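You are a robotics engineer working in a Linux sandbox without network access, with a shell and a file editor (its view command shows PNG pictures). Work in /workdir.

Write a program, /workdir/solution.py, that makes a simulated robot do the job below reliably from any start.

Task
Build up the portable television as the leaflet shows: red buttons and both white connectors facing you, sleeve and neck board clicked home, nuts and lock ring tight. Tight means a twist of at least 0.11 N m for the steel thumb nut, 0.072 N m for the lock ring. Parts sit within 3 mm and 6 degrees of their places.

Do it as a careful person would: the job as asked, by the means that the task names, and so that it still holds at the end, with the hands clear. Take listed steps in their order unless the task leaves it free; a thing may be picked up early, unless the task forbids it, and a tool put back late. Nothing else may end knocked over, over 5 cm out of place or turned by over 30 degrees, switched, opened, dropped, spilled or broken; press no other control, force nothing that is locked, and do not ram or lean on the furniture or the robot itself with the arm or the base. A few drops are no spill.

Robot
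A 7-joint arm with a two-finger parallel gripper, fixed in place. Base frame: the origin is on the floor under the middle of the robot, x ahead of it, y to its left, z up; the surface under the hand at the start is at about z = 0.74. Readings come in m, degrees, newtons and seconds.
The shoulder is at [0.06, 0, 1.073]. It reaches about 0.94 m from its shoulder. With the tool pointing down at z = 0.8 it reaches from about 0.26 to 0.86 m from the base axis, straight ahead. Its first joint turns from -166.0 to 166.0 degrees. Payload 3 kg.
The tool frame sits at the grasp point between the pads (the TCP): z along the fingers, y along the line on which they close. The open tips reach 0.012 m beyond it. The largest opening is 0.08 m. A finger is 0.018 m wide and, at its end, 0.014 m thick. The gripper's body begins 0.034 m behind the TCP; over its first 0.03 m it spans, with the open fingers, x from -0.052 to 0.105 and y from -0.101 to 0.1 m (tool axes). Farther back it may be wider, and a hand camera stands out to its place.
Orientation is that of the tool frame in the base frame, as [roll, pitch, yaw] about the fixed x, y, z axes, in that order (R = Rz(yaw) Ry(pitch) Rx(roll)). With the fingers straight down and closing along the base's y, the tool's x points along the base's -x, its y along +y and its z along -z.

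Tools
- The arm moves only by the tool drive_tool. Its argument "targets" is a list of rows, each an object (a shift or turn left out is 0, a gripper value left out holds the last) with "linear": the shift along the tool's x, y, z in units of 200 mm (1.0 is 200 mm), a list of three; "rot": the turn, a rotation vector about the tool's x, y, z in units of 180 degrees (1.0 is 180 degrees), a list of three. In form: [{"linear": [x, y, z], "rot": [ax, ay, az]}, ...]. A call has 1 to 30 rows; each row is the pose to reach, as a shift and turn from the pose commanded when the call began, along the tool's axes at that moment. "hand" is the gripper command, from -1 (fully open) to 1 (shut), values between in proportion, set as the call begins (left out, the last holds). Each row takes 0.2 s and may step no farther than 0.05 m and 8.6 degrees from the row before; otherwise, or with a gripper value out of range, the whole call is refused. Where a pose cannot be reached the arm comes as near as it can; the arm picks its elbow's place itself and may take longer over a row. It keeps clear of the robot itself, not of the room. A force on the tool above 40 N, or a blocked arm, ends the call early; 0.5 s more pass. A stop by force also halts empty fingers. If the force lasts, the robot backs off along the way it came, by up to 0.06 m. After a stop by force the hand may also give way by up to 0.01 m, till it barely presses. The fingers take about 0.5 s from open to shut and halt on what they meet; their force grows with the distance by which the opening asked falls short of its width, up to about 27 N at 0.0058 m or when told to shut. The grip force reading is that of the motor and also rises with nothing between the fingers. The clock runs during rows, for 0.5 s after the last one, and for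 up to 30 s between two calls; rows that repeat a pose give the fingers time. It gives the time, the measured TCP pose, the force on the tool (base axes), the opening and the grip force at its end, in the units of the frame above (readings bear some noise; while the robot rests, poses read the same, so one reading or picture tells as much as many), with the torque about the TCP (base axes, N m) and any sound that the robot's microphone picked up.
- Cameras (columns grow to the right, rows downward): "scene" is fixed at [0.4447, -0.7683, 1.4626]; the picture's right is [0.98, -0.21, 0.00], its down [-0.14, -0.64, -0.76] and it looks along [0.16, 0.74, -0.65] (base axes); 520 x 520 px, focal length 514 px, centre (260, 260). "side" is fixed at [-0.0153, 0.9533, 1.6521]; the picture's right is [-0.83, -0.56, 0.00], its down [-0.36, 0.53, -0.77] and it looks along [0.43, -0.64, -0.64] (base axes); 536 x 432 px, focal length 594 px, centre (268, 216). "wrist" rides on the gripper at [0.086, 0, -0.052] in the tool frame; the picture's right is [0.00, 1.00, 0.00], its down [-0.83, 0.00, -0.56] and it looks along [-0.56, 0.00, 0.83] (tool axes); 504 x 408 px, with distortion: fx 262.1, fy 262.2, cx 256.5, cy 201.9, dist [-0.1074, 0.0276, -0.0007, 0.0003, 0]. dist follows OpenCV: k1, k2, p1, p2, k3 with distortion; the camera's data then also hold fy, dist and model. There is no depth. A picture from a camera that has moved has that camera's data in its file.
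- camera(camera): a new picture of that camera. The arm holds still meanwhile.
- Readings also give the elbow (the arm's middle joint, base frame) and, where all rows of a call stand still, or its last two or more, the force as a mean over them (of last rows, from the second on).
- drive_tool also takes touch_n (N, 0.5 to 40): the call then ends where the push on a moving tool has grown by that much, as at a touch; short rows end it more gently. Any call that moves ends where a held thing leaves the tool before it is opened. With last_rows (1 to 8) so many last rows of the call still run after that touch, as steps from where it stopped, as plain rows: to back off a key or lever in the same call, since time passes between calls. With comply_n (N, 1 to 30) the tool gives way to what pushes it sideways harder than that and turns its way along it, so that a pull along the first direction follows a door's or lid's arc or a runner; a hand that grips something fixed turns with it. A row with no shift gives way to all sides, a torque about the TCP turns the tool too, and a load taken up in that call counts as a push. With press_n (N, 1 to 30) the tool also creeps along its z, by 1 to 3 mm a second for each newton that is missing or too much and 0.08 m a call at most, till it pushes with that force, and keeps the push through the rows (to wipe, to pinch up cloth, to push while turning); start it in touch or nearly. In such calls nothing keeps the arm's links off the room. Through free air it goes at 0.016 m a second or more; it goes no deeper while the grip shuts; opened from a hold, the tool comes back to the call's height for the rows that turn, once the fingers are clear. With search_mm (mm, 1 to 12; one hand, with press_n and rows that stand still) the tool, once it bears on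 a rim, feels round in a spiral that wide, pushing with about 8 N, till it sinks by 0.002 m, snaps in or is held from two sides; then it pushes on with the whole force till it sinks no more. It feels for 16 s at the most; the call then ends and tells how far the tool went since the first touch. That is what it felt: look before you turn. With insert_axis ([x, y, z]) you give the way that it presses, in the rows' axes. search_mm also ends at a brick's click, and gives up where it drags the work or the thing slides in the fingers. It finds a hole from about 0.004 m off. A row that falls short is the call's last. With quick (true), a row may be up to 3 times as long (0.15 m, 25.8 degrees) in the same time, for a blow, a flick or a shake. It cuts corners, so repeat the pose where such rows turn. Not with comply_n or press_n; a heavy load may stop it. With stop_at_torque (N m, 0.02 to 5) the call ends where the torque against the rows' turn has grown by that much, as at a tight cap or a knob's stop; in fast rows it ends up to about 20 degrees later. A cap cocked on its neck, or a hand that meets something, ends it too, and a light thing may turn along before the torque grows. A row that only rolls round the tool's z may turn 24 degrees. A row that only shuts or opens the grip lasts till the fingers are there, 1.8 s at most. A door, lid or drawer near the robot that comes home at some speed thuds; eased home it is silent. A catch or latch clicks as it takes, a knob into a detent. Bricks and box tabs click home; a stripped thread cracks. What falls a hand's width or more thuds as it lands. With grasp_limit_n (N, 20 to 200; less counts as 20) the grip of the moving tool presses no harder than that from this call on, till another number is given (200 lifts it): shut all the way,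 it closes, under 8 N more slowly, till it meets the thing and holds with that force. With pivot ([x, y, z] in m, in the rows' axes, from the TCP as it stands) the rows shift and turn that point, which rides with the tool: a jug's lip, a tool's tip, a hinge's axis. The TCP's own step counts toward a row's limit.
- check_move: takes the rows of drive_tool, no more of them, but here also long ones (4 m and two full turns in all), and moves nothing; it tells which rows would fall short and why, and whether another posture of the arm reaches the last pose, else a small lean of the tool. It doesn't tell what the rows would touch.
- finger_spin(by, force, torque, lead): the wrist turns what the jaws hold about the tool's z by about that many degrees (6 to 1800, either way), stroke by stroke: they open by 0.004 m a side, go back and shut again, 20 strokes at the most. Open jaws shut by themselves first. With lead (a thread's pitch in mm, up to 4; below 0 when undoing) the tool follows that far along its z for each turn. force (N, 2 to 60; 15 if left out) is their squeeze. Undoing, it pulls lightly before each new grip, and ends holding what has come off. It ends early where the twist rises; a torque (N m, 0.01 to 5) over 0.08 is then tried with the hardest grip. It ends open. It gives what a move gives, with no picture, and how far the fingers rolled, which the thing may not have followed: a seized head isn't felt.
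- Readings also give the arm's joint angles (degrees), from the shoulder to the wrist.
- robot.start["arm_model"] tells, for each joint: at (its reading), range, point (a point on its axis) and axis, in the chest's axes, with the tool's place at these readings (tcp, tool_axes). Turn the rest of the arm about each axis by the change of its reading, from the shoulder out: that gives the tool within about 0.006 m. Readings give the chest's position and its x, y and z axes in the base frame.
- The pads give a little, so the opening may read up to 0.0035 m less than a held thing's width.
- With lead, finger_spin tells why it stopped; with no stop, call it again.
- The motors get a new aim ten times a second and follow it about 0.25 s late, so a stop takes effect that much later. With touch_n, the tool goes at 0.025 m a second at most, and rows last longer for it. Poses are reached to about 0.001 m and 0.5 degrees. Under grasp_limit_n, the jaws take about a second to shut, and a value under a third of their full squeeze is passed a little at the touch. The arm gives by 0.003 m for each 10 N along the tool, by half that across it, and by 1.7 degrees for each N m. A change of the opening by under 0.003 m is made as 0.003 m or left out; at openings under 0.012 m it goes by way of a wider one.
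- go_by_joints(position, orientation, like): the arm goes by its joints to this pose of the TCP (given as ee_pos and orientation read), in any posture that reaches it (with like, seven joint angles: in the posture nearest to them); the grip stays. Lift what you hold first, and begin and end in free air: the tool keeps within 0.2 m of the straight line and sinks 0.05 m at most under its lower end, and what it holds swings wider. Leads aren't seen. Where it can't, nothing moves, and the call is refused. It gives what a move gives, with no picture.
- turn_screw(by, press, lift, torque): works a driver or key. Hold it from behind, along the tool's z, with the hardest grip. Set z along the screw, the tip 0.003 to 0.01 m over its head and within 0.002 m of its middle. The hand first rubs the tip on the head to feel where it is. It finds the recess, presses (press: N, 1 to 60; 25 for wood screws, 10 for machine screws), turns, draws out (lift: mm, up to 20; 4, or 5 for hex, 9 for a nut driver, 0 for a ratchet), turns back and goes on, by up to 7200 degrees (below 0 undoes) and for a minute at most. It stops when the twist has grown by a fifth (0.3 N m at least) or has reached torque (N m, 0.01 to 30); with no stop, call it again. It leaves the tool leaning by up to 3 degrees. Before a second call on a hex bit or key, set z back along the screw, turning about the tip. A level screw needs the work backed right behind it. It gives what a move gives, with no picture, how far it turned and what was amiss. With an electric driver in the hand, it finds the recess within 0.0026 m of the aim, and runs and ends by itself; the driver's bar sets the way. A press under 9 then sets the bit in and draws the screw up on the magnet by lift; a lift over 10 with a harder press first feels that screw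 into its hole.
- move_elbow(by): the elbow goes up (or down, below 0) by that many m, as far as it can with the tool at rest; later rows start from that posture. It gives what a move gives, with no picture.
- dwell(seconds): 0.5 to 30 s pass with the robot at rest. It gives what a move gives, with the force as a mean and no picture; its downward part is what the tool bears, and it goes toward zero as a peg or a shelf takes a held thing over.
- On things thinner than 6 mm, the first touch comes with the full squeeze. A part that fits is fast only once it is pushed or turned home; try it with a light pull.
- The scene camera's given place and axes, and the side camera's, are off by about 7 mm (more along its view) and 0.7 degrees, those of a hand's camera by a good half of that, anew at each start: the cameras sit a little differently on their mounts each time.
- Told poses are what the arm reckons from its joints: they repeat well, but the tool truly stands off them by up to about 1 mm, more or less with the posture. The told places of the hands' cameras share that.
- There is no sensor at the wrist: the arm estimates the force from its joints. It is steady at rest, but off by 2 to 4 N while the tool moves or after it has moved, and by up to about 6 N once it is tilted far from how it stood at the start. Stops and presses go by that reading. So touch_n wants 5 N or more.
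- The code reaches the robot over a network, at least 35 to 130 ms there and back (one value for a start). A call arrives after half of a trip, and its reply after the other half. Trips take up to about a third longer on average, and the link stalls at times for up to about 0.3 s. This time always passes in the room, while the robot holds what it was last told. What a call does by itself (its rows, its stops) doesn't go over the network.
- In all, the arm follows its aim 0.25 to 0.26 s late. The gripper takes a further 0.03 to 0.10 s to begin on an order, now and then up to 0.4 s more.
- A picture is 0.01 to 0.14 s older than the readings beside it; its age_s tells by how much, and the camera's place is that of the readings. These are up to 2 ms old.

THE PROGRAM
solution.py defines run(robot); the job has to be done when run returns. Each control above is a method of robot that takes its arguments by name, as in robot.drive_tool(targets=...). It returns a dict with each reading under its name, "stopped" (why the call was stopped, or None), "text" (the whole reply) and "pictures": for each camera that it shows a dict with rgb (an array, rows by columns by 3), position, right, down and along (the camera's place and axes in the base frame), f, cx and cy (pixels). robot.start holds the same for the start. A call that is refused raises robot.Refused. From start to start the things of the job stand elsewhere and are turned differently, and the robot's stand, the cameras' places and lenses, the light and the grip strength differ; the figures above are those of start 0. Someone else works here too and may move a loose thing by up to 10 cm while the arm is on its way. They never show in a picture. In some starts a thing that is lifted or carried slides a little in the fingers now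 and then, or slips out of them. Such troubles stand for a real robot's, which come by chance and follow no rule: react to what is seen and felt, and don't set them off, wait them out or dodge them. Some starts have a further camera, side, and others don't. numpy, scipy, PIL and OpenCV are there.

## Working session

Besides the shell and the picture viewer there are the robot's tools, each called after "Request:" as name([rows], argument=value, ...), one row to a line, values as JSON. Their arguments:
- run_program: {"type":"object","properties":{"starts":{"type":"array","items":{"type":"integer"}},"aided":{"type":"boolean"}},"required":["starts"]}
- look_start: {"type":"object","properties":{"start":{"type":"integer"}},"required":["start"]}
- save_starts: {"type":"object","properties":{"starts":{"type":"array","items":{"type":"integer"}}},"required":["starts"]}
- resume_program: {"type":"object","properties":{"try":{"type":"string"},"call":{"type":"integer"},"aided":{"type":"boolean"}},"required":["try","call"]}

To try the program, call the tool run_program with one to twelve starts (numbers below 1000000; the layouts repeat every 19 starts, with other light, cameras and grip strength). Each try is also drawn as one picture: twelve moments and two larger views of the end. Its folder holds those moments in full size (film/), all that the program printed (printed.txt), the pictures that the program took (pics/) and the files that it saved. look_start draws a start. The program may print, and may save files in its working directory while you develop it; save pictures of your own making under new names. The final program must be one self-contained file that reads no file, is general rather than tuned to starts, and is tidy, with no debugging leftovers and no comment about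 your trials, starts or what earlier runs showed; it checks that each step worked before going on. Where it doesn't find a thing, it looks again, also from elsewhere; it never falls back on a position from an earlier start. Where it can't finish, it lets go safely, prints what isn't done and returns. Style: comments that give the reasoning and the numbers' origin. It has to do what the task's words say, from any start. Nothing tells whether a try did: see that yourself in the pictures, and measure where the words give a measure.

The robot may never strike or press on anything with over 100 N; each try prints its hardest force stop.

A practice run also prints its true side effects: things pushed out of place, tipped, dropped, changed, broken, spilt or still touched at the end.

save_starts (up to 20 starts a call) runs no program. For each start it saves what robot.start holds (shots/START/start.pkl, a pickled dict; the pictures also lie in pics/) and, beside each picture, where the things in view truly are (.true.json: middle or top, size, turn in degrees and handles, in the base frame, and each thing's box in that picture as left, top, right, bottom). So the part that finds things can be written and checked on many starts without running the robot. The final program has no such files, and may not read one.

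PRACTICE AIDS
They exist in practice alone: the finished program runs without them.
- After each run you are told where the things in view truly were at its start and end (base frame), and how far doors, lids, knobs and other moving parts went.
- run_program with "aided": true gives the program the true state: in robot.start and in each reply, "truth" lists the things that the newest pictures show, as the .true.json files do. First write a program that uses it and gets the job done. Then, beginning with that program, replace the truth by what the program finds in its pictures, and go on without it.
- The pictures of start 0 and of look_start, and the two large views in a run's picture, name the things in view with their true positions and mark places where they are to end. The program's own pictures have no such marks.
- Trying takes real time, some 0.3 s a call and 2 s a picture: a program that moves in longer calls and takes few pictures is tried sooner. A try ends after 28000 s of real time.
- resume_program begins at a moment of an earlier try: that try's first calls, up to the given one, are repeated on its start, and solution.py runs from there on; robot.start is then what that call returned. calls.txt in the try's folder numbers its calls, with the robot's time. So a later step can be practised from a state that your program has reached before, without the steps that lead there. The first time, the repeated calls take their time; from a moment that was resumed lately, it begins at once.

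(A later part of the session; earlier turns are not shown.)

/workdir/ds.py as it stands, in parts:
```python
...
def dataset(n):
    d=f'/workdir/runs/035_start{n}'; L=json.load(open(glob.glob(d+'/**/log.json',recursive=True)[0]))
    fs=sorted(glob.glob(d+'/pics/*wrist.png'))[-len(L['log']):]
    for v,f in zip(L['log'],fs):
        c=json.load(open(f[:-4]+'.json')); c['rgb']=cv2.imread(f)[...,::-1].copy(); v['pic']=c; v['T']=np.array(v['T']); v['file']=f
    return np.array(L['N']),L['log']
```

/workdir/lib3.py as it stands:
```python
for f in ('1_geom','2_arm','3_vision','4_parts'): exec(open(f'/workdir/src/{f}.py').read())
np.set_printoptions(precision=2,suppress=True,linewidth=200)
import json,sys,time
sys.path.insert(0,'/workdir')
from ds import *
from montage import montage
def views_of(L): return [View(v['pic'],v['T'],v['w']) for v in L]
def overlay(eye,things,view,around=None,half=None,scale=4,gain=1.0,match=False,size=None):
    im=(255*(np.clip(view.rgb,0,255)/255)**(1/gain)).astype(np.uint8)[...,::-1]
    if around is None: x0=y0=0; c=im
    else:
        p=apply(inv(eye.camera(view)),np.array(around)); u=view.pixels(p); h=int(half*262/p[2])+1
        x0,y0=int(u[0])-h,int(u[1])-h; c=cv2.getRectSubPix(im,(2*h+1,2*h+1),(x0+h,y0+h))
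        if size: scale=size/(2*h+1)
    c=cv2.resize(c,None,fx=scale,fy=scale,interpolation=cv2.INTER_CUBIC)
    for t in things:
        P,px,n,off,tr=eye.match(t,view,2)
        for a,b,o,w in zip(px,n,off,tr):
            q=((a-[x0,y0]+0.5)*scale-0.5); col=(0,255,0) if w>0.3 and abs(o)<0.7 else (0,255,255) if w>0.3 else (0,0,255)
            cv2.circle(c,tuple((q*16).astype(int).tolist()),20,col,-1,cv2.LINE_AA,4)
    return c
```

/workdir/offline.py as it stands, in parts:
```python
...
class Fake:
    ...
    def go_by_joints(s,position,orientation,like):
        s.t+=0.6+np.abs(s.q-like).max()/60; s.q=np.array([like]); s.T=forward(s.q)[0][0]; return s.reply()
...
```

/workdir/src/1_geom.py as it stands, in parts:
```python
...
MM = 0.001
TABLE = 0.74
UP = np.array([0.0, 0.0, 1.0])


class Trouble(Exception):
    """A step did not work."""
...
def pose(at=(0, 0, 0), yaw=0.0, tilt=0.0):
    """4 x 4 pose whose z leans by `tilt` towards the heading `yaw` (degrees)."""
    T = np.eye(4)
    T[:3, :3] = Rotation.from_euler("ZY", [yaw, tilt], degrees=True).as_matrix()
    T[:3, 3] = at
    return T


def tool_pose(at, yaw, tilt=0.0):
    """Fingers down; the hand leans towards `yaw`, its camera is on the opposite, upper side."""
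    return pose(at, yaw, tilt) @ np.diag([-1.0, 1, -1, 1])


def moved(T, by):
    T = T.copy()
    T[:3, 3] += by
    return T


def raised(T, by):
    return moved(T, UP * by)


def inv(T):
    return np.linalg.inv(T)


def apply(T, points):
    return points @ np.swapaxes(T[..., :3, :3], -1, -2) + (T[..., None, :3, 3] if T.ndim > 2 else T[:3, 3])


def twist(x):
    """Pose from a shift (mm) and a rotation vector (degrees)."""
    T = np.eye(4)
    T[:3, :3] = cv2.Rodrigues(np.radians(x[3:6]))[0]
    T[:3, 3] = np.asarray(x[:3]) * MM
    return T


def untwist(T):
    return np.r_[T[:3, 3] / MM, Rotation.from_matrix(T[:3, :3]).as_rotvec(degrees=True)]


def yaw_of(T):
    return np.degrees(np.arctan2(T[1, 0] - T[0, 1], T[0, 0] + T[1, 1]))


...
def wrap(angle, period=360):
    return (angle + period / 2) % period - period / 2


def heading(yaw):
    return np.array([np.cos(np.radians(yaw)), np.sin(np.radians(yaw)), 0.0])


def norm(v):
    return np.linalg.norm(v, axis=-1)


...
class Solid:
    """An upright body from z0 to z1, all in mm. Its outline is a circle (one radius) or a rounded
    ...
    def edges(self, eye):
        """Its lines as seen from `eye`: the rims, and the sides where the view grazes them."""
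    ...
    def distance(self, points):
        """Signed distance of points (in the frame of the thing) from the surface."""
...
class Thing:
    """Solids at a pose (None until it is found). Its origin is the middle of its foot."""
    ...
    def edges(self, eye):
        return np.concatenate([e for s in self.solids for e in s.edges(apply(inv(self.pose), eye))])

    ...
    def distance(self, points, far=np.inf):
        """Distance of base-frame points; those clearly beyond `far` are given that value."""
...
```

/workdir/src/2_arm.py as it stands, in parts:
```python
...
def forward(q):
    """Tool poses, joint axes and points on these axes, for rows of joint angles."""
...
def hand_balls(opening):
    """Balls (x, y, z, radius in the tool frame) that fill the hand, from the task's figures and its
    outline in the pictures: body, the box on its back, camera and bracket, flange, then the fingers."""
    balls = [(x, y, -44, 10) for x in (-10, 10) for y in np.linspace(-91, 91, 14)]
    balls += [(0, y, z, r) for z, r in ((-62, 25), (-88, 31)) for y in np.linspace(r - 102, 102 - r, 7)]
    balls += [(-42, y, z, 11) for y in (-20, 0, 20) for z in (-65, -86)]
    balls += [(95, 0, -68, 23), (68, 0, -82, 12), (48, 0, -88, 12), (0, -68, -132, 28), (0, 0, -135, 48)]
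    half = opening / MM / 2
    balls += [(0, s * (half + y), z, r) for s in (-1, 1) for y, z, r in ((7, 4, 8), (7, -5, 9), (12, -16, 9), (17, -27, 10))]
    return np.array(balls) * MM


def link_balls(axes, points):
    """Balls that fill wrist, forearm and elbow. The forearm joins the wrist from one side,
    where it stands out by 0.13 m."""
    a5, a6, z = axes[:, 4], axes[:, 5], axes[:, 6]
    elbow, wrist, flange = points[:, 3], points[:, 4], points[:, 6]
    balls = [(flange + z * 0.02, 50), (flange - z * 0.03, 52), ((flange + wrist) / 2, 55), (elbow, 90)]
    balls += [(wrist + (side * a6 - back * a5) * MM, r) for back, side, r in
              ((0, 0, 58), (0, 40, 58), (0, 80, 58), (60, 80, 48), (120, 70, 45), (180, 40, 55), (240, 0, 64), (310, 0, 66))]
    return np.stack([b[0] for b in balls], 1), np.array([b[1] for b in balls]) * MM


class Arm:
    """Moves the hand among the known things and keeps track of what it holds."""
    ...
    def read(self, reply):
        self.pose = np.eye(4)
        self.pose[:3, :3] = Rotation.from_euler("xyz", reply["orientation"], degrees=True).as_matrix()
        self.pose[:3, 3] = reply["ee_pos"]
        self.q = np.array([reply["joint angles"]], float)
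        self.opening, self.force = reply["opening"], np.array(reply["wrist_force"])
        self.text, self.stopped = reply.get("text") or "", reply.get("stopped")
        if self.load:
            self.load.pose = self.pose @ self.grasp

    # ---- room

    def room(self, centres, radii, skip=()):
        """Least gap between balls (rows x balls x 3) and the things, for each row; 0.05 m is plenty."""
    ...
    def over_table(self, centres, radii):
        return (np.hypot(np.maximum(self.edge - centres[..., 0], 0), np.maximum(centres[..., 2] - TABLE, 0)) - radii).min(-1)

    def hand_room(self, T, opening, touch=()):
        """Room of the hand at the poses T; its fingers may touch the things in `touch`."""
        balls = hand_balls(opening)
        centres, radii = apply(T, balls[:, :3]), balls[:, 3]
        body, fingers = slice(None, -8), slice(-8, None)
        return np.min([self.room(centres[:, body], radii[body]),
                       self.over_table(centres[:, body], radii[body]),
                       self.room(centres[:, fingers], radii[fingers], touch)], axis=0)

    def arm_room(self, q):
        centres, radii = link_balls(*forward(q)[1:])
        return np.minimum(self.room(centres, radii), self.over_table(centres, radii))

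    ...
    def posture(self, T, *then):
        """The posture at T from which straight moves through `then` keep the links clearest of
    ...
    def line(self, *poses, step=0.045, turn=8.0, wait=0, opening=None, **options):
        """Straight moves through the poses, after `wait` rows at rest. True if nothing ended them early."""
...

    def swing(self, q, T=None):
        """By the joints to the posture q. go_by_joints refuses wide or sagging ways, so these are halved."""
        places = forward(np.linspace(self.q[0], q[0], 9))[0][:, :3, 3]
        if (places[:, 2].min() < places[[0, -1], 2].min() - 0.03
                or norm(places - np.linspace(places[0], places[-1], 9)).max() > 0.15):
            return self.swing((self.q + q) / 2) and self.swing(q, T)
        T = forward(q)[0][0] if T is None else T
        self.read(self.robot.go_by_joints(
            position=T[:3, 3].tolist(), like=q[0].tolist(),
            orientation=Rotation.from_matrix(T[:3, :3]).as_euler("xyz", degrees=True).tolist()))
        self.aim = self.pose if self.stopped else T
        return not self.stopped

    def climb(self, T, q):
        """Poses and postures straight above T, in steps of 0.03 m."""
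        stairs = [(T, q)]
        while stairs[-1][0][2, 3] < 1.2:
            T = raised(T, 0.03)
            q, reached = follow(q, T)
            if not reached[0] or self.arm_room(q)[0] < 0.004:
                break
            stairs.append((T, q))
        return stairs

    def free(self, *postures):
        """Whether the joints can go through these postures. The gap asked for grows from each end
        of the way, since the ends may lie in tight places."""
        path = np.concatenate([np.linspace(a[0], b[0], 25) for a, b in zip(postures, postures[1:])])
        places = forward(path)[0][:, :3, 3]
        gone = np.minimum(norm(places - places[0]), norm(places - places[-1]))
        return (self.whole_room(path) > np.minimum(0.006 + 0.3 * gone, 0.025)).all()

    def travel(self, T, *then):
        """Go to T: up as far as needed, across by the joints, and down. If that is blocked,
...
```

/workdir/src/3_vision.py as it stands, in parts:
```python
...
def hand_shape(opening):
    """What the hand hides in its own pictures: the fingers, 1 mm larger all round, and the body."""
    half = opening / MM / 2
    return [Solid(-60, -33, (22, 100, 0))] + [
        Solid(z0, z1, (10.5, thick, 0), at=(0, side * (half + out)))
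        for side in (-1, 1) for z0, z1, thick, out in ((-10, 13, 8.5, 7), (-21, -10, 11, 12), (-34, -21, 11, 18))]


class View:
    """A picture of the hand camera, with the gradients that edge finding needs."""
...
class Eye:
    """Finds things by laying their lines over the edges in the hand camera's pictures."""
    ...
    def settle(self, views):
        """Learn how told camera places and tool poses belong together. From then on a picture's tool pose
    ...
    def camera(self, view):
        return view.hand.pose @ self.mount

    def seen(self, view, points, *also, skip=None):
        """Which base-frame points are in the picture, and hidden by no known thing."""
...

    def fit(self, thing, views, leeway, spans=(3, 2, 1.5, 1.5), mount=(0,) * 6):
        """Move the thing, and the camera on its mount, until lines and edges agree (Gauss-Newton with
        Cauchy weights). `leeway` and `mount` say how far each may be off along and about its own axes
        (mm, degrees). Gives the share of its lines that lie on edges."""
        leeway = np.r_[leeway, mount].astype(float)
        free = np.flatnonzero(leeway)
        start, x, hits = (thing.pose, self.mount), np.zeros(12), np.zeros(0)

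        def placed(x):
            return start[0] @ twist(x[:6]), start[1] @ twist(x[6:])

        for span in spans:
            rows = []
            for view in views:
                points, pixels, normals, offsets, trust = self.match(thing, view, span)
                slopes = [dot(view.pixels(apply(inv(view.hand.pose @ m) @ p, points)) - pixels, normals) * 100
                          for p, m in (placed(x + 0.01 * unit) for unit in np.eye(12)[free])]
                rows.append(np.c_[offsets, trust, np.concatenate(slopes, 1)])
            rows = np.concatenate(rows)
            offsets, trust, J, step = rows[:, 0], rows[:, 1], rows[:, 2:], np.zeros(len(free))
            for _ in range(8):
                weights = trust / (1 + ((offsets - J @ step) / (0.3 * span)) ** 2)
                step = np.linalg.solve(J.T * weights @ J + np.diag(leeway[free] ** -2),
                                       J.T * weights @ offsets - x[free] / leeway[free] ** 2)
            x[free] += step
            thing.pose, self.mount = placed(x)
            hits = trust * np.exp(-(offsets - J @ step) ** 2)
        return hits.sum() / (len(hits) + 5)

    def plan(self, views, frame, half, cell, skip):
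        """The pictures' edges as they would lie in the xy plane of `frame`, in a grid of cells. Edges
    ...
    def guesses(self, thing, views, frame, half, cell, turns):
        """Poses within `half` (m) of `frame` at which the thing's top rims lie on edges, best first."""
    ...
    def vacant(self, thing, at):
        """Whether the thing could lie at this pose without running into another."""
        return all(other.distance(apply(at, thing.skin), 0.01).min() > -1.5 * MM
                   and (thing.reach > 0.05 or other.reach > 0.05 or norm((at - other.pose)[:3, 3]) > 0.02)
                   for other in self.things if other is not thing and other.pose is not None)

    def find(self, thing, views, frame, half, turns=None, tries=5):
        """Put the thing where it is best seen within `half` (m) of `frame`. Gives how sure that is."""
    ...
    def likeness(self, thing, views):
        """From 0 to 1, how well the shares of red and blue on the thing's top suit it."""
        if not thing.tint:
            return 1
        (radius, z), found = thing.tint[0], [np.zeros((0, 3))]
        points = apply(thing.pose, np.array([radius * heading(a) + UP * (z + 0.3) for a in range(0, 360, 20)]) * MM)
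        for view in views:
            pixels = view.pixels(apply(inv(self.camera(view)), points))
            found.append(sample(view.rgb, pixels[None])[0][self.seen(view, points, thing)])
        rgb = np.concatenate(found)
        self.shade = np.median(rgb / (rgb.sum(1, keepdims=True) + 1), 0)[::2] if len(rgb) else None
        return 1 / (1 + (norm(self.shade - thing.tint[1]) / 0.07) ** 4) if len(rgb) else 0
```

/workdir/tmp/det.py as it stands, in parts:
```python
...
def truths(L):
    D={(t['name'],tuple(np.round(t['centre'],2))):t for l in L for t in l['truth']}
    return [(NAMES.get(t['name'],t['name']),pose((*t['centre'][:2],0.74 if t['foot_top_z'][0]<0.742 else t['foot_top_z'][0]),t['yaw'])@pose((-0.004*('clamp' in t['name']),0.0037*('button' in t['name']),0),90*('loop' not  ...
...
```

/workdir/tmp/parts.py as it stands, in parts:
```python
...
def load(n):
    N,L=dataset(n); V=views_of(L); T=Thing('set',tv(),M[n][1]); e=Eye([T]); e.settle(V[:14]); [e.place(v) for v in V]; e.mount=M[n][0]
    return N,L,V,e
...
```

```bash
cd /workdir; cp -r src src_old; python3 - <<'E'
import re
p='src/2_arm.py'; s=open(p).read()
old=s[s.index("    half = opening / MM / 2\n    balls += [(0, s *"):s.index("def link_balls")]
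new='''    finger = [(x, y, 8, 4) for x in (-5, 5) for y in (4, 10)] + [(x, 7, z, 7) for x in (-2, 2) for z in (3, -4)]
    finger += [(0, 12, -16, 9), (0, 17, -27, 10)]
    fingers = [(x, side * (opening / MM / 2 + y), z, r) for side in PAIR for x, y, z, r in finger]
    return np.array(balls) * MM, np.array(fingers) * MM


'''
s=s.replace(old,new)
s=s.replace('''outline in the pictures: body, the box on its back, camera and bracket, flange, then the fingers."""''','''outline in the pictures: its body with the box on its back, camera and flange, and its fingers."""''')
old=s[s.index("        balls = hand_balls(opening)\n"):s.index("    def arm_room")]
new='''        body, fingers = ((apply(T, balls[:, :3]), balls[:, 3]) for balls in hand_balls(opening))
        return np.min([self.room(*body), self.over_table(*body), self.room(*fingers, touch)], axis=0)

'''
s=s.replace(old,new)
s=s.replace('''        if self.load:
            self.load.pose = self.pose @ self.grasp
''','''        if self.load:
            self.load.pose = self.pose @ self.grasp
            if "left the tool" in self.text or self.opening < self.load.width - 4 * MM:
                self.load = None
                raise Trouble("it slipped from the fingers")
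''')
old=s[s.index("    def swing("):s.index("    def climb")]
new='''    def swing(self, q, T=None):
        """By the joints to the posture q. go_by_joints refuses wide or sagging ways, so these are halved."""
        places = forward(np.linspace(self.q[0], q[0], 9))[0][:, :3, 3]
        T = forward(q)[0][0] if T is None else T
        if (places[:, 2].min() > places[[0, -1], 2].min() - 0.03
                and norm(places - np.linspace(places[0], places[-1], 9)).max() < 0.15):
            try:
                self.read(self.robot.go_by_joints(
                    position=T[:3, 3].tolist(), like=q[0].tolist(),
                    orientation=Rotation.from_matrix(T[:3, :3]).as_euler("xyz", degrees=True).tolist()))
                self.aim = self.pose if self.stopped else T
                return not self.stopped
            except self.robot.Refused:
                if np.abs(q - self.q).max() < 15:
                    return self.line(T)
        return self.swing((self.q + q) / 2) and self.swing(q, T)

'''
s=s.replace(old,new)
s=s.replace('''            if "left the tool" in self.text or self.opening < self.load.width - 4 * MM:
                self.load = None
''','''            if "left the tool" in self.text or self.opening < self.load.width - 4 * MM:
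                self.load, self.aim = None, self.pose
''')
s=s.replace("np.minimum(0.006 + 0.3 * gone, 0.025)","np.minimum(0.004 + 0.3 * gone, 0.025)")
open(p,'w').write(s)

p='src/1_geom.py'; s=open(p).read()
s=s.replace("UP = np.array([0.0, 0.0, 1.0])\n","UP = np.array([0.0, 0.0, 1.0])\nPAIR = (-1, 1)\n")
open(p,'w').write(s)

p='src/3_vision.py'; s=open(p).read()
s=s.replace("spans=(3, 2, 1.5, 1.5), mount=(0,) * 6):","spans=(3, 2, 1.5, 1.5), mount=(0,) * 6, about=None):")
s=s.replace('''(mm, degrees). Gives the share of its lines that lie on edges."""''','''(mm, degrees), or those of `about`. Gives the share of its lines that lie on edges."""''')
s=s.replace('''        start, x, hits = (thing.pose, self.mount), np.zeros(12), np.zeros(0)

        def placed(x):
            return start[0] @ twist(x[:6]), start[1] @ twist(x[6:])
''','''        about = thing.pose if about is None else about
        start, x, hits = (inv(about) @ thing.pose, self.mount), np.zeros(12), np.zeros(0)

        def placed(x):
            return about @ twist(x[:6]) @ start[0], start[1] @ twist(x[6:])
''')
s=s.replace("np.c_[offsets, trust, np.concatenate(slopes, 1)]","np.column_stack([offsets, trust, *slopes])")
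old=s[s.index("        self.shade = np.median"):]
new='''        if not len(rgb):
            return 0
        shade = np.median(rgb / (rgb.sum(1, keepdims=True) + 1), 0)[::2] - 1 / 3
        paler_or_deeper = np.linspace(0.4, 1.5, 12)[:, None] * (np.array(thing.tint[1]) - 1 / 3)
        return 1 / (1 + (norm(shade - paler_or_deeper).min() / 0.055) ** 4)
'''
s=s.replace(old,new)
open(p,'w').write(s)
E
cat > src/4_parts.py <<'E'
# ---------------------------------------------------------------- the things of the job
# Sizes are in mm, as measured in close pictures. The set's frame has its origin under the neck, x away
# from the side with the buttons and y away from the speaker. Each part is given as it sits in the set.

STUDS = [(-50, -145.2), (50, -145.2)]
STUD_TIP, POST_TOP, PLUG_TOP = 20.4, 24.7, 232.1
RACK = pose((0.09, 0.04, 0.008))        # the button board's foot, on the peg board
PEG_LEVEL = 0.02                        # at which the rings lie on their pegs


def television():
    bezel = dict(size=(100, 147.3, 10.5), at=(-7.4, -37.5))
    solids = [Solid(0, 5, lines="", **bezel), Solid(4, 21, hole=(97, 144.3, 7.5), lines="f", **bezel),
              Solid(5, 54, (66, 84, 21), lines=""), Solid(54, 110, (65, 82, 21), top=29, lines=""),
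              Solid(110, 150, 26, top=11, lines=""), Solid(150.3, 222.6, 11, lines="bs"), Solid(222.6, PLUG_TOP, 8)]
    for i, k in itertools.product(PAIR, PAIR):      # the tube's brass lugs on their pillars
        solids += [Solid(38.6, 40.1, (15.6, 8.2, 0), at=(68 * i, 85.1 * k), yaw=45 * i * k, lines="t"),
                   Solid(5, 38.6, 5.8, at=(76 * i, 93 * k), lines="s")]
    solids += [Solid(105, 121.5, (6.9, 4.9, 0), at=32 * heading(a), yaw=a, lines="f") for a in (0, 120, 240)]
    for at in STUDS:
        solids += [Solid(5, 11.9, 7.9, at=at), Solid(11.9, STUD_TIP, 2.1, at=at, lines="fs")]
    solids += [Solid(5, POST_TOP, (4.6, 3.9, 0), at=(-92.1, 30.2 * k), lines="ts") for k in PAIR]
    return Thing("television", solids)


def peg_board():
    solids = [Solid(0, 8, (110, 100, 0), lines="t")]
    for at in itertools.product((-70, 10), (-70, 0, 70)):
        solids += [Solid(8, 20, 18, at=at, lines=""), Solid(20, 25, 13, at=at, lines="t")]
    return Thing("peg board", solids + [Solid(8, 28, (4.3, 4.5, 0), at=(90, 40 + 30 * k), lines="") for k in PAIR])


def leaflet():
    """The card with its prop, from the middle of its foot. It slopes by 60 degrees; its foot and the
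    lines between its rows of pictures are what it is found by."""
    rows = [Solid(s * 0.866 - 1, s * 0.866, (0.5, 212, 0), at=(s / 2, 0), lines="t") for s in (8, 103, 192)]
    return Thing("leaflet", [Solid(0, 285, (165, 220, 0), top=(1, 220, 0), at=(165, 0), lines="")] + rows)


def tray():
    return Thing("tray", [Solid(0, 29.5, (74, 59, 6), hole=(72, 57, 4), lines="t")])


def wall():
    return Thing("wall", [Solid(0, 900, (100, 900, 0), at=(100, 0), lines="")])


class Part(Thing):
    """A loose part. `seat`: where its foot ends in the set. `entry`: the height at which it meets its guide.
    `grip`: the TCP's height over its foot, and the opening read there. `turns`: the hand's headings at
    which it can be gripped. `period`: the turn after which it looks the same, 0 if it is round.
    `tint`: a radius and height on its top, and the shares of red and blue there."""

    def __init__(self, name, solids, seat, grip, entry=PLUG_TOP, turns=range(0, 360, 15), period=360, tint=None):
        super().__init__(name, solids, period=period, tint=tint)
        self.seat, self.entry = pose(np.array(seat) * MM), entry * MM
        self.grip, self.width = np.array(grip) * MM
        self.turns = turns
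        self.fitted = False


def loose_parts():
    """In the leaflet's order."""
    switches = [s for y in (-17, 0, 17) for s in (Solid(19.5, 26, (1.6, 3.9, 0), at=(-2.4, y), lines="ts"),
                                                  Solid(21, 24.5, (2, 1.7, 0), at=(-6, y), lines=""))]
    holes = [Solid(2, 2.01, 3.1, at=(x, 0), lines="t") for x, _ in STUDS]
    tabs = [Solid(0, 2.8, (5, 4, 0), at=(25 * k, 0), lines="t") for k in PAIR]
    tints = {"brown": (0.46, 0.24), "blue": (0.26, 0.42), "white": (0.34, 0.325)}
    return [
        Part("button board", [Solid(0, 40, (0.6, 30.1, 0), lines="fs")] + switches,
             (-92.1, 0, 4), (35, 59.7), POST_TOP, turns=(0, 180)),
        Part("speaker", [Solid(0, 2, (59, 25, 0), lines="t"), Solid(2, 15, (32, 22, 22), top=13, lines=""),
                         Solid(15, 27.7, 16.1, lines="ts")] + holes,
             (0, STUDS[0][1], 11.9), (27, 33.3), STUD_TIP, period=180, tint=((8, 27.7), (0.4, 0.24))),
        *(Part("thumb nut", [Solid(0, 16.2, 9, hole=2.5, lines="t")],
               (*at, 13.7), (17, 17), STUD_TIP, period=0, tint=((6, 16), (0.33, 0.33))) for at in STUDS),
        Part("degaussing loop", [Solid(2, 5, (77, 94.2, 35.6), hole=(68.2, 85.3, 26.8), lines="t")],
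             (0, 0, 40), (13.5, 7), period=180),
        Part("yoke", [Solid(0, 6, 36, lines="f"), Solid(6, 32.5, 34, top=21, lines=""), Solid(32.5, 40.5, 24.1),
                      Solid(40.5, 52.3, 15.4, hole=11.6, lines="ts"),
                      Solid(25, 34.3, (5.4, 12.9, 0), at=(-29.8, 0), lines="ts")], (0, 0, 121.6), (58, 30.4)),
        Part("clamp", [Solid(0, 10.2, 18.1, hole=15.8, lines="t"), Solid(1, 9, (4.1, 3.9, 0), at=(0, -22.1), lines="t")],
             (0, 0, 162), (17.5, 34.8), turns=[a + b for a in (90, 270) for b in range(-45, 46, 15)]),
        Part("sleeve", [Solid(0, 3.5, 18.8, lines="bs"), Solid(3.5, 29.5, 13.5, hole=11.6, lines="ts")],
             (0, 0, 174), (30, 27.5), period=0, tint=((16, 3.5), (0.32, 0.34))),
        *(Part(colour + " ring", [Solid(0, 3, 21.1, hole=14.8, lines="t")] + tabs, (0, 0, 177.5 + 3 * k), (9.5, 41),
               turns=[a + b for a in (0, 180) for b in range(-30, 31, 15)], period=180, tint=((18, 3), tints[colour]))
          for k, colour in enumerate(colour for colour in tints for _ in PAIR)),
        Part("lock ring", [Solid(0, 10.7, 20.2, hole=14.9)],
             (0, 0, 195.4), (15.5, 39.1), period=0, tint=((17.5, 10.7), (0.48, 0.255))),
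        Part("neck board", [Solid(0, 12.4, 12, lines=""), Solid(12.4, 14, (25.9, 25.9, 0), lines="t"),
                            Solid(14, 22.8, (3.5, 11, 0), at=(-20.6, 0))],
             (0, 0, 222), (15, 50.8), turns=(0, 90, 180, 270), tint=((12, 14), (0.21, 0.315)))]
E
cat > src/5_job.py <<'E'
# ---------------------------------------------------------------- the job

# Camera places (x, y) and hand headings, 0.4 m over the table: a round about the middle of the arm's
# reach, so that what the tube hides in one picture shows in others.
ROUND = [(0.46, 0.28, 80), (0.42, 0.03, 90), (0.42, -0.27, 90), (0.42, -0.55, 70), (0.52, -0.36, 0),
         (0.72, -0.42, 90), (0.70, -0.10, -80), (0.70, 0.18, -80), (0.62, 0.45, -60), (0.52, 0.22, 0)]
BENCH, BENCH_HALF = pose((0.6, -0.03, TABLE)), (0.38, 0.58)
SQUARE = range(-30, 31, 3)              # headings at which the big things may stand
MOUNT = (4, 4, 4, 0.5, 0.5, 0.5)        # by how much the hand camera's told place is off
BACK = pose((0, 0, -0.05))              # from a grip to the look before it
LOWEST = 0.2015                         # TCP over the table when the palm is 3 mm above the neck's plug
SURE = 0.12                             # share of a thing's lines on edges from which it counts as seen

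# Offsets (mm, along the tool's x and y) at which a part is tried again after it has caught on its guide.
# The guides have 0.75 to 1 mm of play, and the pads centre a part along y but not along x.
FEELING = [(0, 0), (0.8, 0), (-0.8, 0), (0, 0.8), (0, -0.8), (1.6, 0), (-1.6, 0),
           (0.9, 0.9), (-0.9, -0.9), (0.9, -0.9), (-0.9, 0.9), (2.4, 0), (-2.4, 0)]


def hand_yaw(T):
    return yaw_of(T @ tool_pose((0, 0, 0), 0))


class Job:
    def __init__(self, robot):
        self.robot, self.arm = robot, Arm(robot)
        self.set, self.pegs, self.parts = television(), peg_board(), loose_parts()
        self.things = self.arm.things
        self.things += [self.set, self.pegs, *self.parts]
        self.eye = Eye(self.things)

    # ---- looking

    def look(self):
        self.arm.read(self.robot.dwell(seconds=0.5))        # the arm still settles after a fast move
        view = View(self.robot.camera(camera="wrist")["pictures"]["wrist"], self.arm.pose, self.arm.opening)
        if self.eye.mount is not None:
            self.eye.place(view)
        return view

    def look_round(self, shift=0):
        views = []
        for x, y, yaw in ROUND:
            self.arm.travel(tool_pose((x, y, TABLE + 0.4), yaw + shift, 10) @ pose((-0.086, 0, 0.052)))
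            views.append(self.look())
        return views

    def look_round_neck(self):
        """Pictures from four sides of the neck. Errors of the camera's mount turn with the hand, the set
        does not, so both can be told apart; and the arm stands as it will when it puts parts there."""
        poses = [self.set.pose @ tool_pose((0, 0, 0.27), yaw) for yaw in (-90, 0, 90, 170)]
        self.arm.travel(*poses)
        views = []
        for T in poses:
            self.arm.line(T, turn=23)
            views.append(self.look())
        return views

    def fit_set(self, views, spans, mount=(0,) * 6):
        sure = self.eye.fit(self.set, views, (5, 5, 0, 0, 0, 1), spans, mount)
        for part in self.parts:
            if part.fitted:
                part.pose = self.set.pose @ part.seat
        return sure

    def survey(self):
        """Find the set, what stands about it, and the parts. Nothing is taken to be higher than the set."""
        unknown = Thing("unknown", [Solid(0, 245, (400, 800, 0))], BENCH)
        self.things.append(unknown)
        views = self.look_round()
        self.things.remove(unknown)
        self.eye.settle(views)
        self.set.pose = next(self.eye.guesses(self.set, views, BENCH, BENCH_HALF, 0.006, SQUARE))
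        if self.fit_set(views, (10, 7, 5, 3, 2), MOUNT) < SURE:
            raise Trouble("the set is not to be seen")
        for thing in (self.pegs, leaflet(), tray()):
            self.things += [thing] * (thing is not self.pegs)
            thing.pose = next(g for g in self.eye.guesses(thing, views, BENCH, (0.38, 0.7), 0.004, SQUARE)
                              if self.eye.vacant(thing, g))
            self.eye.fit(thing, views, (5, 5, 0, 0, 0, 2), (5, 3, 2))
        across = self.eye.plan(views, BENCH, (125, 100), 0.004, None)[..., 0].mean(0)
        x = BENCH[0, 3] + np.arange(-125, 126) * 0.004
        self.arm.edge = x[np.argmax(across * (x < 0.35))]
        self.things.append(wall())
        self.things[-1].pose = pose((x[np.argmax(across * (x > 0.97))], 0, TABLE))
        views += self.look_round_neck()
        self.fit_set(views, (4, 3, 2, 1.5), MOUNT)
        self.find_parts(self.parts, views)

    def find_parts(self, parts, views):
        """Large parts first, so that their lines are not taken for small ones."""
        for part in parts:
            part.pose = None
        for part in sorted(parts, key=lambda p: -p.reach):
            if part.name == "button board":     # seen from above it is only a line; the look before the grip checks it
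                part.pose = self.pegs.pose @ RACK
                continue
            on_peg = part.period and part.name.endswith("ring")
            if on_peg and self.eye.find(part, views, raised(self.pegs.pose, PEG_LEVEL), 0.11, tries=6) > SURE:
                continue
            if self.eye.find(part, views, BENCH, BENCH_HALF, tries=4) < SURE:
                part.pose = None

    def see(self, part):
        """A close look at where the part was last seen. Gives how far it lies from there (mm)."""
        last = part.pose
        turns = range(-20, 21, 10) if part.period else (0,)
        if self.eye.find(part, [self.look()], last, 0.015, turns, 2) < SURE:
            raise Trouble("it is not where it was")
        return norm(apply(part.pose, part.skin) - apply(last, part.skin)).max() / MM

    # ---- taking

    def seats(self, part, grasp):
        """Tool poses at which the part is as deep in its seat as the hand can bring it, best first."""
        down = [self.set.pose @ part.seat @ pose(yaw=yaw) @ inv(grasp) for yaw in range(0, 360, part.period or 15)]
        if part.entry == PLUG_TOP * MM:
            down = [raised(T, max(0, TABLE + LOWEST - T[2, 3])) for T in down]
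        room = self.arm.hand_room(np.array(down), part.width + 8 * MM, self.parts)
        for T in sorted((T for T, r in zip(down, room) if r > 2 * MM), key=lambda T: abs(hand_yaw(T) - 40)):
            if self.arm.posture(raised(T, part.entry + 0.02 - part.seat[2, 3]), T) is not None:
                yield T

    def grips(self, part, at, tilts=(0, 10, -10, 20, -20, 30, 40)):
        """The grips that the hand can reach on the part if it lies at `at`, roomiest and most upright
        first: their cost, the tool pose in the part's frame, and the opening."""
        shapes = list(itertools.product(tilts, part.turns))
        grips = np.array([tool_pose(UP * max(part.grip, 0.017 * bool(tilt)), yaw, tilt) for tilt, yaw in shapes])
        options = []
        for spare in (16, 8):
            opening = min(part.width + spare * MM, 0.078)
            room = np.min([self.arm.hand_room(moved_by @ at @ grips @ back, opening, [part]) for moved_by, back in
                           [(pose(), pose((0, 0, -d))) for d in (0, 0.025, 0.05)] + [(pose(UP * 0.03), pose())]], axis=0)
            options += [(abs(tilt) + 2 * max(0, 12 - r / MM) - spare / 2 + 0.02 * abs(hand_yaw(at @ G) - 40), G, opening)
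                        for (tilt, _), G, r in zip(shapes, grips, room) if r > 2 * MM]
        for _, G, opening in sorted(options, key=lambda o: o[0]):
            if self.arm.posture(at @ G @ BACK, at @ G, raised(at @ G, 0.04)) is not None:
                yield G, opening

    def direct_grip(self, part, at):
        """An upright grip with which the part can go straight to its seat, or None."""
        return next((g for g in self.grips(part, at, (0,)) if next(self.seats(part, inv(g[0])), None) is not None), None)

    def pick(self, part):
        """Lift the part. True if the grip suits its seat."""
        arm = self.arm
        for _ in range(3):
            direct = self.direct_grip(part, part.pose)
            G, opening = direct or next(self.grips(part, part.pose), (None, None))
            if G is None:
                raise Trouble("the hand cannot get at it")
            arm.fingers(opening)
            arm.travel(part.pose @ G @ BACK, part.pose @ G, raised(part.pose @ G, 0.04))
            if self.see(part) < 5:
                break
        T = part.pose @ G
        if not (arm.line(T @ pose((0, 0, -0.03))) and arm.line(T, touch_n=10)):
            raise Trouble("the fingers met something")
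        self.grip(part)
        arm.line(raised(arm.aim, 0.01), step=0.005)
        arm.line(raised(arm.aim, 0.03))
        return direct is not None

    def grip(self, part):
        """Shut the fingers; they draw the part to the middle between them."""
        arm = self.arm
        arm.fingers(0, grasp_limit_n=200)
        if abs(arm.opening - part.width) > 3 * MM:
            raise Trouble("the fingers did not get it")
        arm.load, arm.grasp = part, inv(arm.pose) @ part.pose
        arm.grasp[1, 3] = 0

    def release(self, spare=8):
        part, self.arm.load = self.arm.load, None
        self.arm.fingers(part.width + spare * MM)

    def put_down(self, part):
        """Stand the held part on a free place before the set, turned so that it can be gripped upright."""
        arm, grasp = self.arm, self.arm.grasp
        places = np.array([(x, y, TABLE + 0.01) for x in (0.36, 0.4, 0.44, 0.48) for y in np.arange(-0.4, 0.41, 0.04)])
        room = np.min([t.distance(places, 0.2) for t in self.things if t.pose is not None and t is not part], axis=0)
        for place in places[np.argsort(norm(places - (0.44, part.pose[1, 3], TABLE)) * 0.1 - np.minimum(room, 0.11))]:
            poses = [pose(place - UP * 0.01, yaw) for yaw in range(0, 360, 15)]
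            for at in sorted(poses, key=lambda at: abs(hand_yaw(at @ inv(grasp)) - 20)):
                T = at @ inv(grasp)
                if (arm.hand_room(np.array([T, T @ BACK]), part.width + 0.016).min() > 3 * MM
                        and arm.posture(raised(T, 0.04), T, T @ BACK) is not None and self.direct_grip(part, at)):
                    arm.travel(raised(T, 0.04), T, T @ BACK)
                    arm.line(raised(T, 0.008))
                    arm.line(raised(T, -1 * MM), step=0.002, touch_n=6)
                    self.release(16)
                    part.pose = at
                    arm.line(arm.aim @ BACK)
                    return
        raise Trouble("there is no free place to put it down")

    def take(self, part):
        for _ in range(3):
            if self.pick(part):
                return
            self.put_down(part)
        raise Trouble("it cannot be gripped upright")

    # ---- putting

    def bring(self, part):
        """Carry the part over its seat and see how it sits in the fingers. Gives the tool pose at the seat."""
        arm = self.arm
        T = next(self.seats(part, arm.grasp))
        seated = T @ arm.grasp
        arm.travel(raised(T, TABLE + part.entry + 0.012 - seated[2, 3]), T)
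        view = self.look()
        self.eye.fit(part, [view], (1.5, 0.3, 0, 0, 0, 3 * bool(part.period)), (4, 3, 2, 1.5), about=arm.pose)
        arm.grasp = inv(view.hand.pose) @ part.pose
        return seated @ inv(arm.grasp)

    def lower(self, part, T, stop):
        """Feel the part down its guide until its foot is at `stop` (m over the table)."""
        arm = self.arm
        foot = (T @ arm.grasp)[2, 3] - TABLE
        height = part.entry + 0.003
        for x, y in FEELING:
            tried = T @ pose((x * MM, y * MM, 0))
            arm.line(raised(tried, height - foot))
            arm.line(raised(tried, stop - foot), step=0.002, touch_n=6)
            height = part.pose[2, 3] - TABLE
            if height < stop + 2.5 * MM:
                return
            height += 3 * MM
            arm.line(raised(arm.aim, TABLE + height - (arm.aim @ arm.grasp)[2, 3]))
        raise Trouble("it does not go down to its seat")

    def click(self):
        """Push until the part snaps in. The arm gives by 0.5 mm a newton here, and the catches take 18 N."""
        arm = self.arm
        for _ in range(10):
            if "snap" in arm.text:
                return
            if arm.force[2] > 30:
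                break
            arm.line(raised(arm.aim, -0.002))
        raise Trouble("it did not click")

    def screw(self, part, pitch, turn, torque):
        """Turn the held part clockwise by about `turn`, stroke by stroke, then on until it takes `torque`."""
        arm = self.arm
        opening = part.width + 8 * MM
        seat = self.set.pose @ part.seat
        yaws = np.arange(-60, 171, 2)
        free = yaws[arm.hand_room(np.array([seat @ tool_pose(UP * part.grip, y) for y in yaws]), opening, self.parts) > 2.5 * MM]
        first, last = free.max(), max(free.min(), free.max() - 160)

        def hand(yaw, left):
            return self.set.pose @ part.seat @ tool_pose(UP * (part.grip + pitch * left / 360), yaw)

        stroke = hand_yaw(inv(seat) @ arm.aim) - last
        arm.load = None
        while True:
            turn -= stroke
            arm.line(hand(last, turn), turn=23)
            arm.fingers(opening)
            stroke = min(first - last, turn)
            if stroke < 10:
                break
            arm.line(hand(last + stroke, turn), turn=23)
            arm.fingers(0, grasp_limit_n=20)
        for _ in range(12):
            arm.line(hand(first, 0), turn=23, opening=opening)
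            arm.read(self.robot.finger_spin(by=float(first - last - 30), force=10, torque=torque))
            arm.aim = arm.pose
            if "rose to the torque" in arm.text:
                return
        raise Trouble("it does not get tight")

    def check(self, part):
        """Draw back and see that the part is in its seat."""
        arm = self.arm
        arm.line(raised(arm.aim, 0.05))
        part.pose = seat = self.set.pose @ part.seat
        sure = self.eye.fit(part, [self.look()], (1, 1, 2, 2, 2, 4 * bool(part.period)), (4, 3, 2, 1.5))
        off = untwist(inv(seat) @ part.pose)
        part.pose, part.fitted = seat, True

    def mount(self, part):
        if part.name == "degaussing loop":
            return self.lay_loop(part)
        self.take(part)
        T = self.bring(part)
        foot = (T @ self.arm.grasp)[2, 3] - TABLE
        if part.name == "thumb nut":
            self.lower(part, T, 0.018)
            self.screw(part, 0.8 * MM, 2120, 0.2)
        elif part.name == "lock ring":
            self.lower(part, T, 0.198)
            self.screw(part, 1.5 * MM, 960, 0.15)
        else:
            self.lower(part, T, foot)
            if part.name in ("sleeve", "neck board"):
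                self.click()
            self.release()
        self.check(part)

    # ---- the loop

    def lay_loop(self, loop):
        arm = self.arm
        end = pose((arm.edge - 0.04, 0.41, TABLE), 165) @ pose((-0.09, 0, 0))
        start = min((loop.pose @ pose(yaw=yaw) for yaw in (-90, 90)), key=lambda F: F[0, 0])
        G = tool_pose((0.09, 0, loop.grip), -90)
        arm.fingers(0.025)
        arm.travel(raised(start @ G, 0.06), start @ G)
        self.see(loop)
        start = min((loop.pose @ pose(yaw=yaw) for yaw in (-90, 90)), key=lambda F: F[0, 0])
        mid = pose((0.38, 0.36, TABLE), yaw_of(start))
        way = [raised(F @ G, 0.01) for F in (start, mid, end)]
        arm.travel(raised(start @ G, 0.03), start @ G, *way)
        arm.line(raised(start @ G, 0.005))
        arm.line(start @ G, step=0.003)
        arm.fingers(0, grasp_limit_n=200)
        arm.line(*way, step=0.03)
        arm.line(raised(arm.aim, -0.009))
        arm.fingers(0.024)
        loop.pose = end @ pose(yaw=90)
        arm.line(raised(arm.aim, 0.06))
        self.see(loop)
        end = loop.pose @ pose(yaw=-90)
        T = end @ pose((0.09, 0, 0.004), 0, 40) @ tool_pose((0, 0, 0), -90)
        arc = [end @ pose((-0.09, 0, 0.004), 0, -t) @ pose((0.09, 0, -0.004)) @ inv(end) @ T for t in (20, 40)]
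        before = T @ pose((0, 0, -0.03))
        arm.travel(end @ tool_pose((0.09, 0, 0.04), -90), before, T, *arc)
        arm.line(before, T)
        arm.fingers(0)
        arm.load, arm.grasp = loop, inv(arm.pose) @ loop.pose
        arm.line(*arc, raised(arc[-1], 0.1))
        path = [self.set.pose @ twist([0, y, z, -lean, 0, 0]) @ tool_pose((0, 0, 0), 0) for y, z, lean in
                [(-110, 430, 0), (-110, 256, 0), (0, 256, 10), (38, 256, 25), (44, 210, 36), (50, 165, 38),
                 (68, 133, 38), (82, 100, 38), (87, 78, 38)]]
        arm.travel(*path)
        arm.line(*path[1:], step=0.03)
        self.release(15)
        arm.line(arm.aim @ BACK)
        self.check(loop)

    def build(self):
        self.survey()
        for part in self.parts:
            self.mount(part)


def run(robot):
    Job(robot).build()
E
cat > build.py <<'E'
import sys
parts=[open(f'/workdir/src/{f}.py').read().rstrip('\n') for f in ('0_head','1_geom','2_arm','3_vision','4_parts','5_job')]
s=parts[0]+'\n'+'\n\n\n'.join(parts[1:])+'\n'
if len(sys.argv)>1: s+='\n\nCONFIG=dict(%s)\n'%sys.argv[1]+open('/workdir/src/dev.py').read()
open('/workdir/solution.py','w').write(s)
E
echo '"""Builds up the portable television."""' > src/0_head.py
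cat > tmp/t_survey.py <<'E'
exec(open('/workdir/lib3.py').read()); exec(open('/workdir/src/5_job.py').read())
exec(open('/workdir/tmp/det.py').read().split("if __name__")[0].split('\n',1)[1])
class R:
    start={'orientation':[180,0,180],'ee_pos':[0.4,0,1.1],'joint angles':[0]*7,'opening':0.08,'wrist_force':[0,0,0]}
def surveyed(n):
    N,L=dataset(n); V=views_of(L); j=Job(R()); j.look_round=lambda: V[:10]
    def neck():
        [j.eye.place(v) for v in V]; return V[10:14]
    j.look_round_neck=neck; j.survey(); return j,N,L,V
if __name__=='__main__':
  for n in map(int,sys.argv[1:]):
    t0=time.time(); j,N,L,V=surveyed(n); TR=truths(L[:10])
    print(n,'edge',j.arm.edge,[(t.name,untwist(inv(j.set.pose)@t.pose)[[0,1,5]].round().tolist()) for t in j.things if t not in j.parts][1:],'%.0fs'%(time.time()-t0))
    bad=[p.name for p in j.parts if p.pose is None or not [P for nm,P in TR if nm==p.name and norm((P-p.pose)[:3,3])<0.004 and (not p.period or abs(wrap(yaw_of(P)-yaw_of(p.pose),p.period))<8)]]
    print('  bad',bad)
    pickle.dump(dict(poses=[(t.name,t.pose) for t in j.things],eye=(j.eye.mount,j.eye.told_mount,j.eye.shift),edge=j.arm.edge),open(f'/workdir/tmp/surv{n}.pkl','wb'))
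E
export OMP_NUM_THREADS=1 OPENBLAS_NUM_THREADS=1; (python3 tmp/t_survey.py 190 191 193 195 197 198 > tmp/a.txt 2>&1 & python3 tmp/t_survey.py 201 202 203 205 206 208 > tmp/b.txt 2>&1; wait); cat tmp/a.txt tmp/b.txt
```

```text
190 edge 0.21599999999999997 [('peg board', [0.0, -331.0, -0.0]), ('leaflet', [-405.0, 97.0, -0.0]), ('tray', [94.0, -589.0, -0.0]), ('wall', [430.0, -69.0, 0.0])] 66s
  bad ['degaussing loop']
191 edge 0.21599999999999997 [('peg board', [-0.0, -330.0, 0.0]), ('leaflet', [-405.0, -282.0, 0.0]), ('tray', [94.0, -588.0, 0.0]), ('wall', [447.0, -20.0, 0.0])] 85s
  bad ['clamp', 'brown ring', 'blue ring', 'white ring', 'white ring', 'lock ring']
193 edge 0.21599999999999997 [('peg board', [0.0, -330.0, 0.0]), ('leaflet', [-405.0, -222.0, 0.0]), ('tray', [95.0, -588.0, 0.0]), ('wall', [443.0, -120.0, -0.0])] 80s
  bad ['brown ring', 'blue ring', 'white ring', 'white ring', 'lock ring']
195 edge 0.21599999999999997 [('peg board', [1.0, -330.0, 0.0]), ('leaflet', [-405.0, -223.0, 0.0]), ('tray', [96.0, -588.0, 0.0]), ('wall', [438.0, -21.0, -0.0])] 80s
  bad ['clamp', 'sleeve', 'brown ring', 'blue ring', 'white ring', 'white ring', 'lock ring']
197 edge 0.21599999999999997 [('peg board', [0.0, -330.0, 0.0]), ('leaflet', [-405.0, -266.0, 0.0]), ('tray', [95.0, -588.0, -0.0]), ('wall', [431.0, -20.0, -0.0])] 83s
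  bad ['thumb nut', 'clamp', 'sleeve', 'brown ring', 'blue ring', 'white ring', 'white ring', 'lock ring']
198 edge 0.21999999999999997 [('peg board', [0.0, -330.0, 0.0]), ('leaflet', [-404.0, -282.0, 0.0]), ('tray', [95.0, -588.0, 0.0]), ('wall', [439.0, -21.0, -0.0])] 88s
  bad ['clamp', 'sleeve', 'brown ring', 'blue ring', 'white ring', 'white ring', 'lock ring']
201 edge 0.21999999999999997 [('peg board', [0.0, -331.0, -0.0]), ('leaflet', [-404.0, -249.0, -0.0]), ('tray', [94.0, -589.0, 0.0]), ('wall', [434.0, 80.0, -0.0])] 85s
  bad ['clamp', 'sleeve', 'brown ring', 'blue ring', 'white ring', 'white ring', 'lock ring']
202 edge 0.21599999999999997 [('peg board', [0.0, -330.0, 0.0]), ('leaflet', [-407.0, 226.0, -2.0]), ('tray', [94.0, -587.0, 0.0]), ('wall', [436.0, -19.0, 0.0])] 82s
  bad ['degaussing loop', 'clamp', 'sleeve', 'brown ring', 'brown ring', 'white ring', 'white ring', 'lock ring']
203 edge 0.21599999999999997 [('peg board', [0.0, -330.0, -0.0]), ('leaflet', [-405.0, -222.0, -0.0]), ('tray', [94.0, -588.0, -0.0]), ('wall', [423.0, -21.0, -0.0])] 91s
  bad ['thumb nut', 'clamp', 'sleeve', 'brown ring', 'blue ring', 'white ring', 'white ring', 'lock ring']
205 edge 0.21599999999999997 [('peg board', [0.0, -330.0, 0.0]), ('leaflet', [-405.0, -230.0, 0.0]), ('tray', [95.0, -588.0, 0.0]), ('wall', [447.0, 79.0, -0.0])] 89s
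  bad ['thumb nut', 'clamp', 'sleeve', 'brown ring', 'blue ring', 'white ring', 'white ring']
206 edge 0.21599999999999997 [('peg board', [0.0, -331.0, 0.0]), ('leaflet', [-408.0, 226.0, -2.0]), ('tray', [95.0, -589.0, 0.0]), ('wall', [423.0, -19.0, 0.0])] 65s
  bad ['degaussing loop']
208 edge 0.21999999999999997 [('peg board', [0.0, -330.0, 0.0]), ('leaflet', [-404.0, 225.0, 0.0]), ('tray', [94.0, -588.0, -0.0]), ('wall', [439.0, -21.0, -0.0])] 78s
  bad ['degaussing loop', 'clamp', 'brown ring', 'brown ring', 'white ring', 'white ring', 'lock ring']
```

```bash
cd /workdir; ls src tmp/*.pkl | head -30; python3 - <<'E'
p='src/5_job.py'; s=open(p).read()
old=s[s.index("        for thing in (self.pegs, leaflet(), tray()):"):s.index("        across = self.eye.plan(")]
new='''        self.things += [leaflet(), tray()]
        behind = moved(self.set.pose, (0.26, 0, 0)), (0.14, 0.5)
        for thing, area in zip((self.pegs, *self.things[-2:]), ((BENCH, BENCH_HALF), behind, (BENCH, (0.38, 0.7)))):
            thing.pose = next(g for g in self.eye.guesses(thing, views, *area, 0.004, SQUARE) if self.eye.vacant(thing, g))
            self.eye.fit(thing, views, (5, 5, 0, 0, 0, 2), (5, 3, 2))
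'''
s=s.replace(old,new); open(p,'w').write(s)
E
export OMP_NUM_THREADS=1 OPENBLAS_NUM_THREADS=1; (python3 tmp/t_survey.py 190 191 193 195 197 198 > tmp/a.txt 2>&1 & python3 tmp/t_survey.py 201 202 203 205 206 208 > tmp/b.txt 2>&1; wait); cat tmp/a.txt tmp/b.txt
```

```text
tmp/m.pkl
tmp/surv190.pkl
tmp/surv191.pkl
tmp/surv193.pkl
tmp/surv195.pkl
tmp/surv197.pkl
tmp/surv198.pkl
tmp/surv201.pkl
tmp/surv202.pkl
tmp/surv203.pkl
tmp/surv205.pkl
tmp/surv206.pkl
tmp/surv208.pkl

src:
0_head.py
1_geom.py
2_arm.py
3_vision.py
4_parts.py
5_job.py
t_world.py
190 edge 0.22399999999999998 [('peg board', [0.0, -331.0, -0.0]), ('leaflet', [188.0, -232.0, 1.0]), ('tray', [94.0, -589.0, -0.0]), ('wall', [430.0, -69.0, 0.0])] 67s
  bad []
191 edge 0.21999999999999997 [('peg board', [-0.0, -330.0, 0.0]), ('leaflet', [203.0, -232.0, 0.0]), ('tray', [94.0, -588.0, 0.0]), ('wall', [431.0, -20.0, 0.0])] 70s
  bad []
193 edge 0.21999999999999997 [('peg board', [0.0, -330.0, 0.0]), ('leaflet', [199.0, -236.0, 0.0]), ('tray', [95.0, -588.0, 0.0]), ('wall', [431.0, -120.0, -0.0])] 66s
  bad ['clamp', 'lock ring']
195 edge 0.22399999999999998 [('peg board', [1.0, -330.0, 0.0]), ('leaflet', [193.0, -212.0, -1.0]), ('tray', [96.0, -588.0, 0.0]), ('wall', [434.0, -21.0, -0.0])] 59s
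  bad []
197 edge 0.22399999999999998 [('peg board', [0.0, -330.0, -0.0]), ('leaflet', [191.0, -260.0, -1.0]), ('tray', [95.0, -588.0, -0.0]), ('wall', [427.0, -20.0, -0.0])] 71s
  bad ['clamp', 'sleeve', 'brown ring', 'brown ring', 'white ring', 'white ring', 'lock ring']
198 edge 0.22399999999999998 [('peg board', [0.0, -330.0, 0.0]), ('leaflet', [203.0, -228.0, -0.0]), ('tray', [95.0, -588.0, 0.0]), ('wall', [427.0, -21.0, -0.0])] 73s
  bad ['clamp', 'sleeve', 'brown ring', 'brown ring', 'white ring', 'white ring', 'lock ring']
201 edge 0.22399999999999998 [('peg board', [0.0, -331.0, -0.0]), ('leaflet', [194.0, -260.0, 0.0]), ('tray', [94.0, -589.0, 0.0]), ('wall', [430.0, 80.0, -0.0])] 65s
  bad []
202 edge 0.21999999999999997 [('peg board', [0.0, -330.0, 0.0]), ('leaflet', [203.0, -232.0, 0.0]), ('tray', [94.0, -588.0, 0.0]), ('wall', [428.0, -19.0, 0.0])] 85s
  bad ['clamp', 'sleeve', 'brown ring', 'brown ring', 'white ring', 'white ring', 'lock ring']
203 edge 0.22399999999999998 [('peg board', [0.0, -330.0, -0.0]), ('leaflet', [175.0, -164.0, 6.0]), ('tray', [94.0, -588.0, -0.0]), ('wall', [431.0, -21.0, -0.0])] 71s
  bad ['sleeve', 'brown ring', 'white ring']
205 edge 0.21999999999999997 [('peg board', [0.0, -330.0, 0.0]), ('leaflet', [203.0, -244.0, 0.0]), ('tray', [95.0, -588.0, 0.0]), ('wall', [431.0, 79.0, -0.0])] 66s
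  bad ['clamp', 'brown ring', 'white ring']
206 edge 0.21999999999999997 [('peg board', [0.0, -331.0, 0.0]), ('leaflet', [190.0, -312.0, 1.0]), ('tray', [95.0, -589.0, 0.0]), ('wall', [431.0, -19.0, 0.0])] 59s
  bad []
208 edge 0.22399999999999998 [('peg board', [0.0, -330.0, 0.0]), ('leaflet', [203.0, -232.0, -0.0]), ('tray', [94.0, -588.0, -0.0]), ('wall', [431.0, -21.0, -0.0])] 68s
  bad ['clamp', 'brown ring', 'brown ring', 'white ring', 'white ring', 'lock ring']
```

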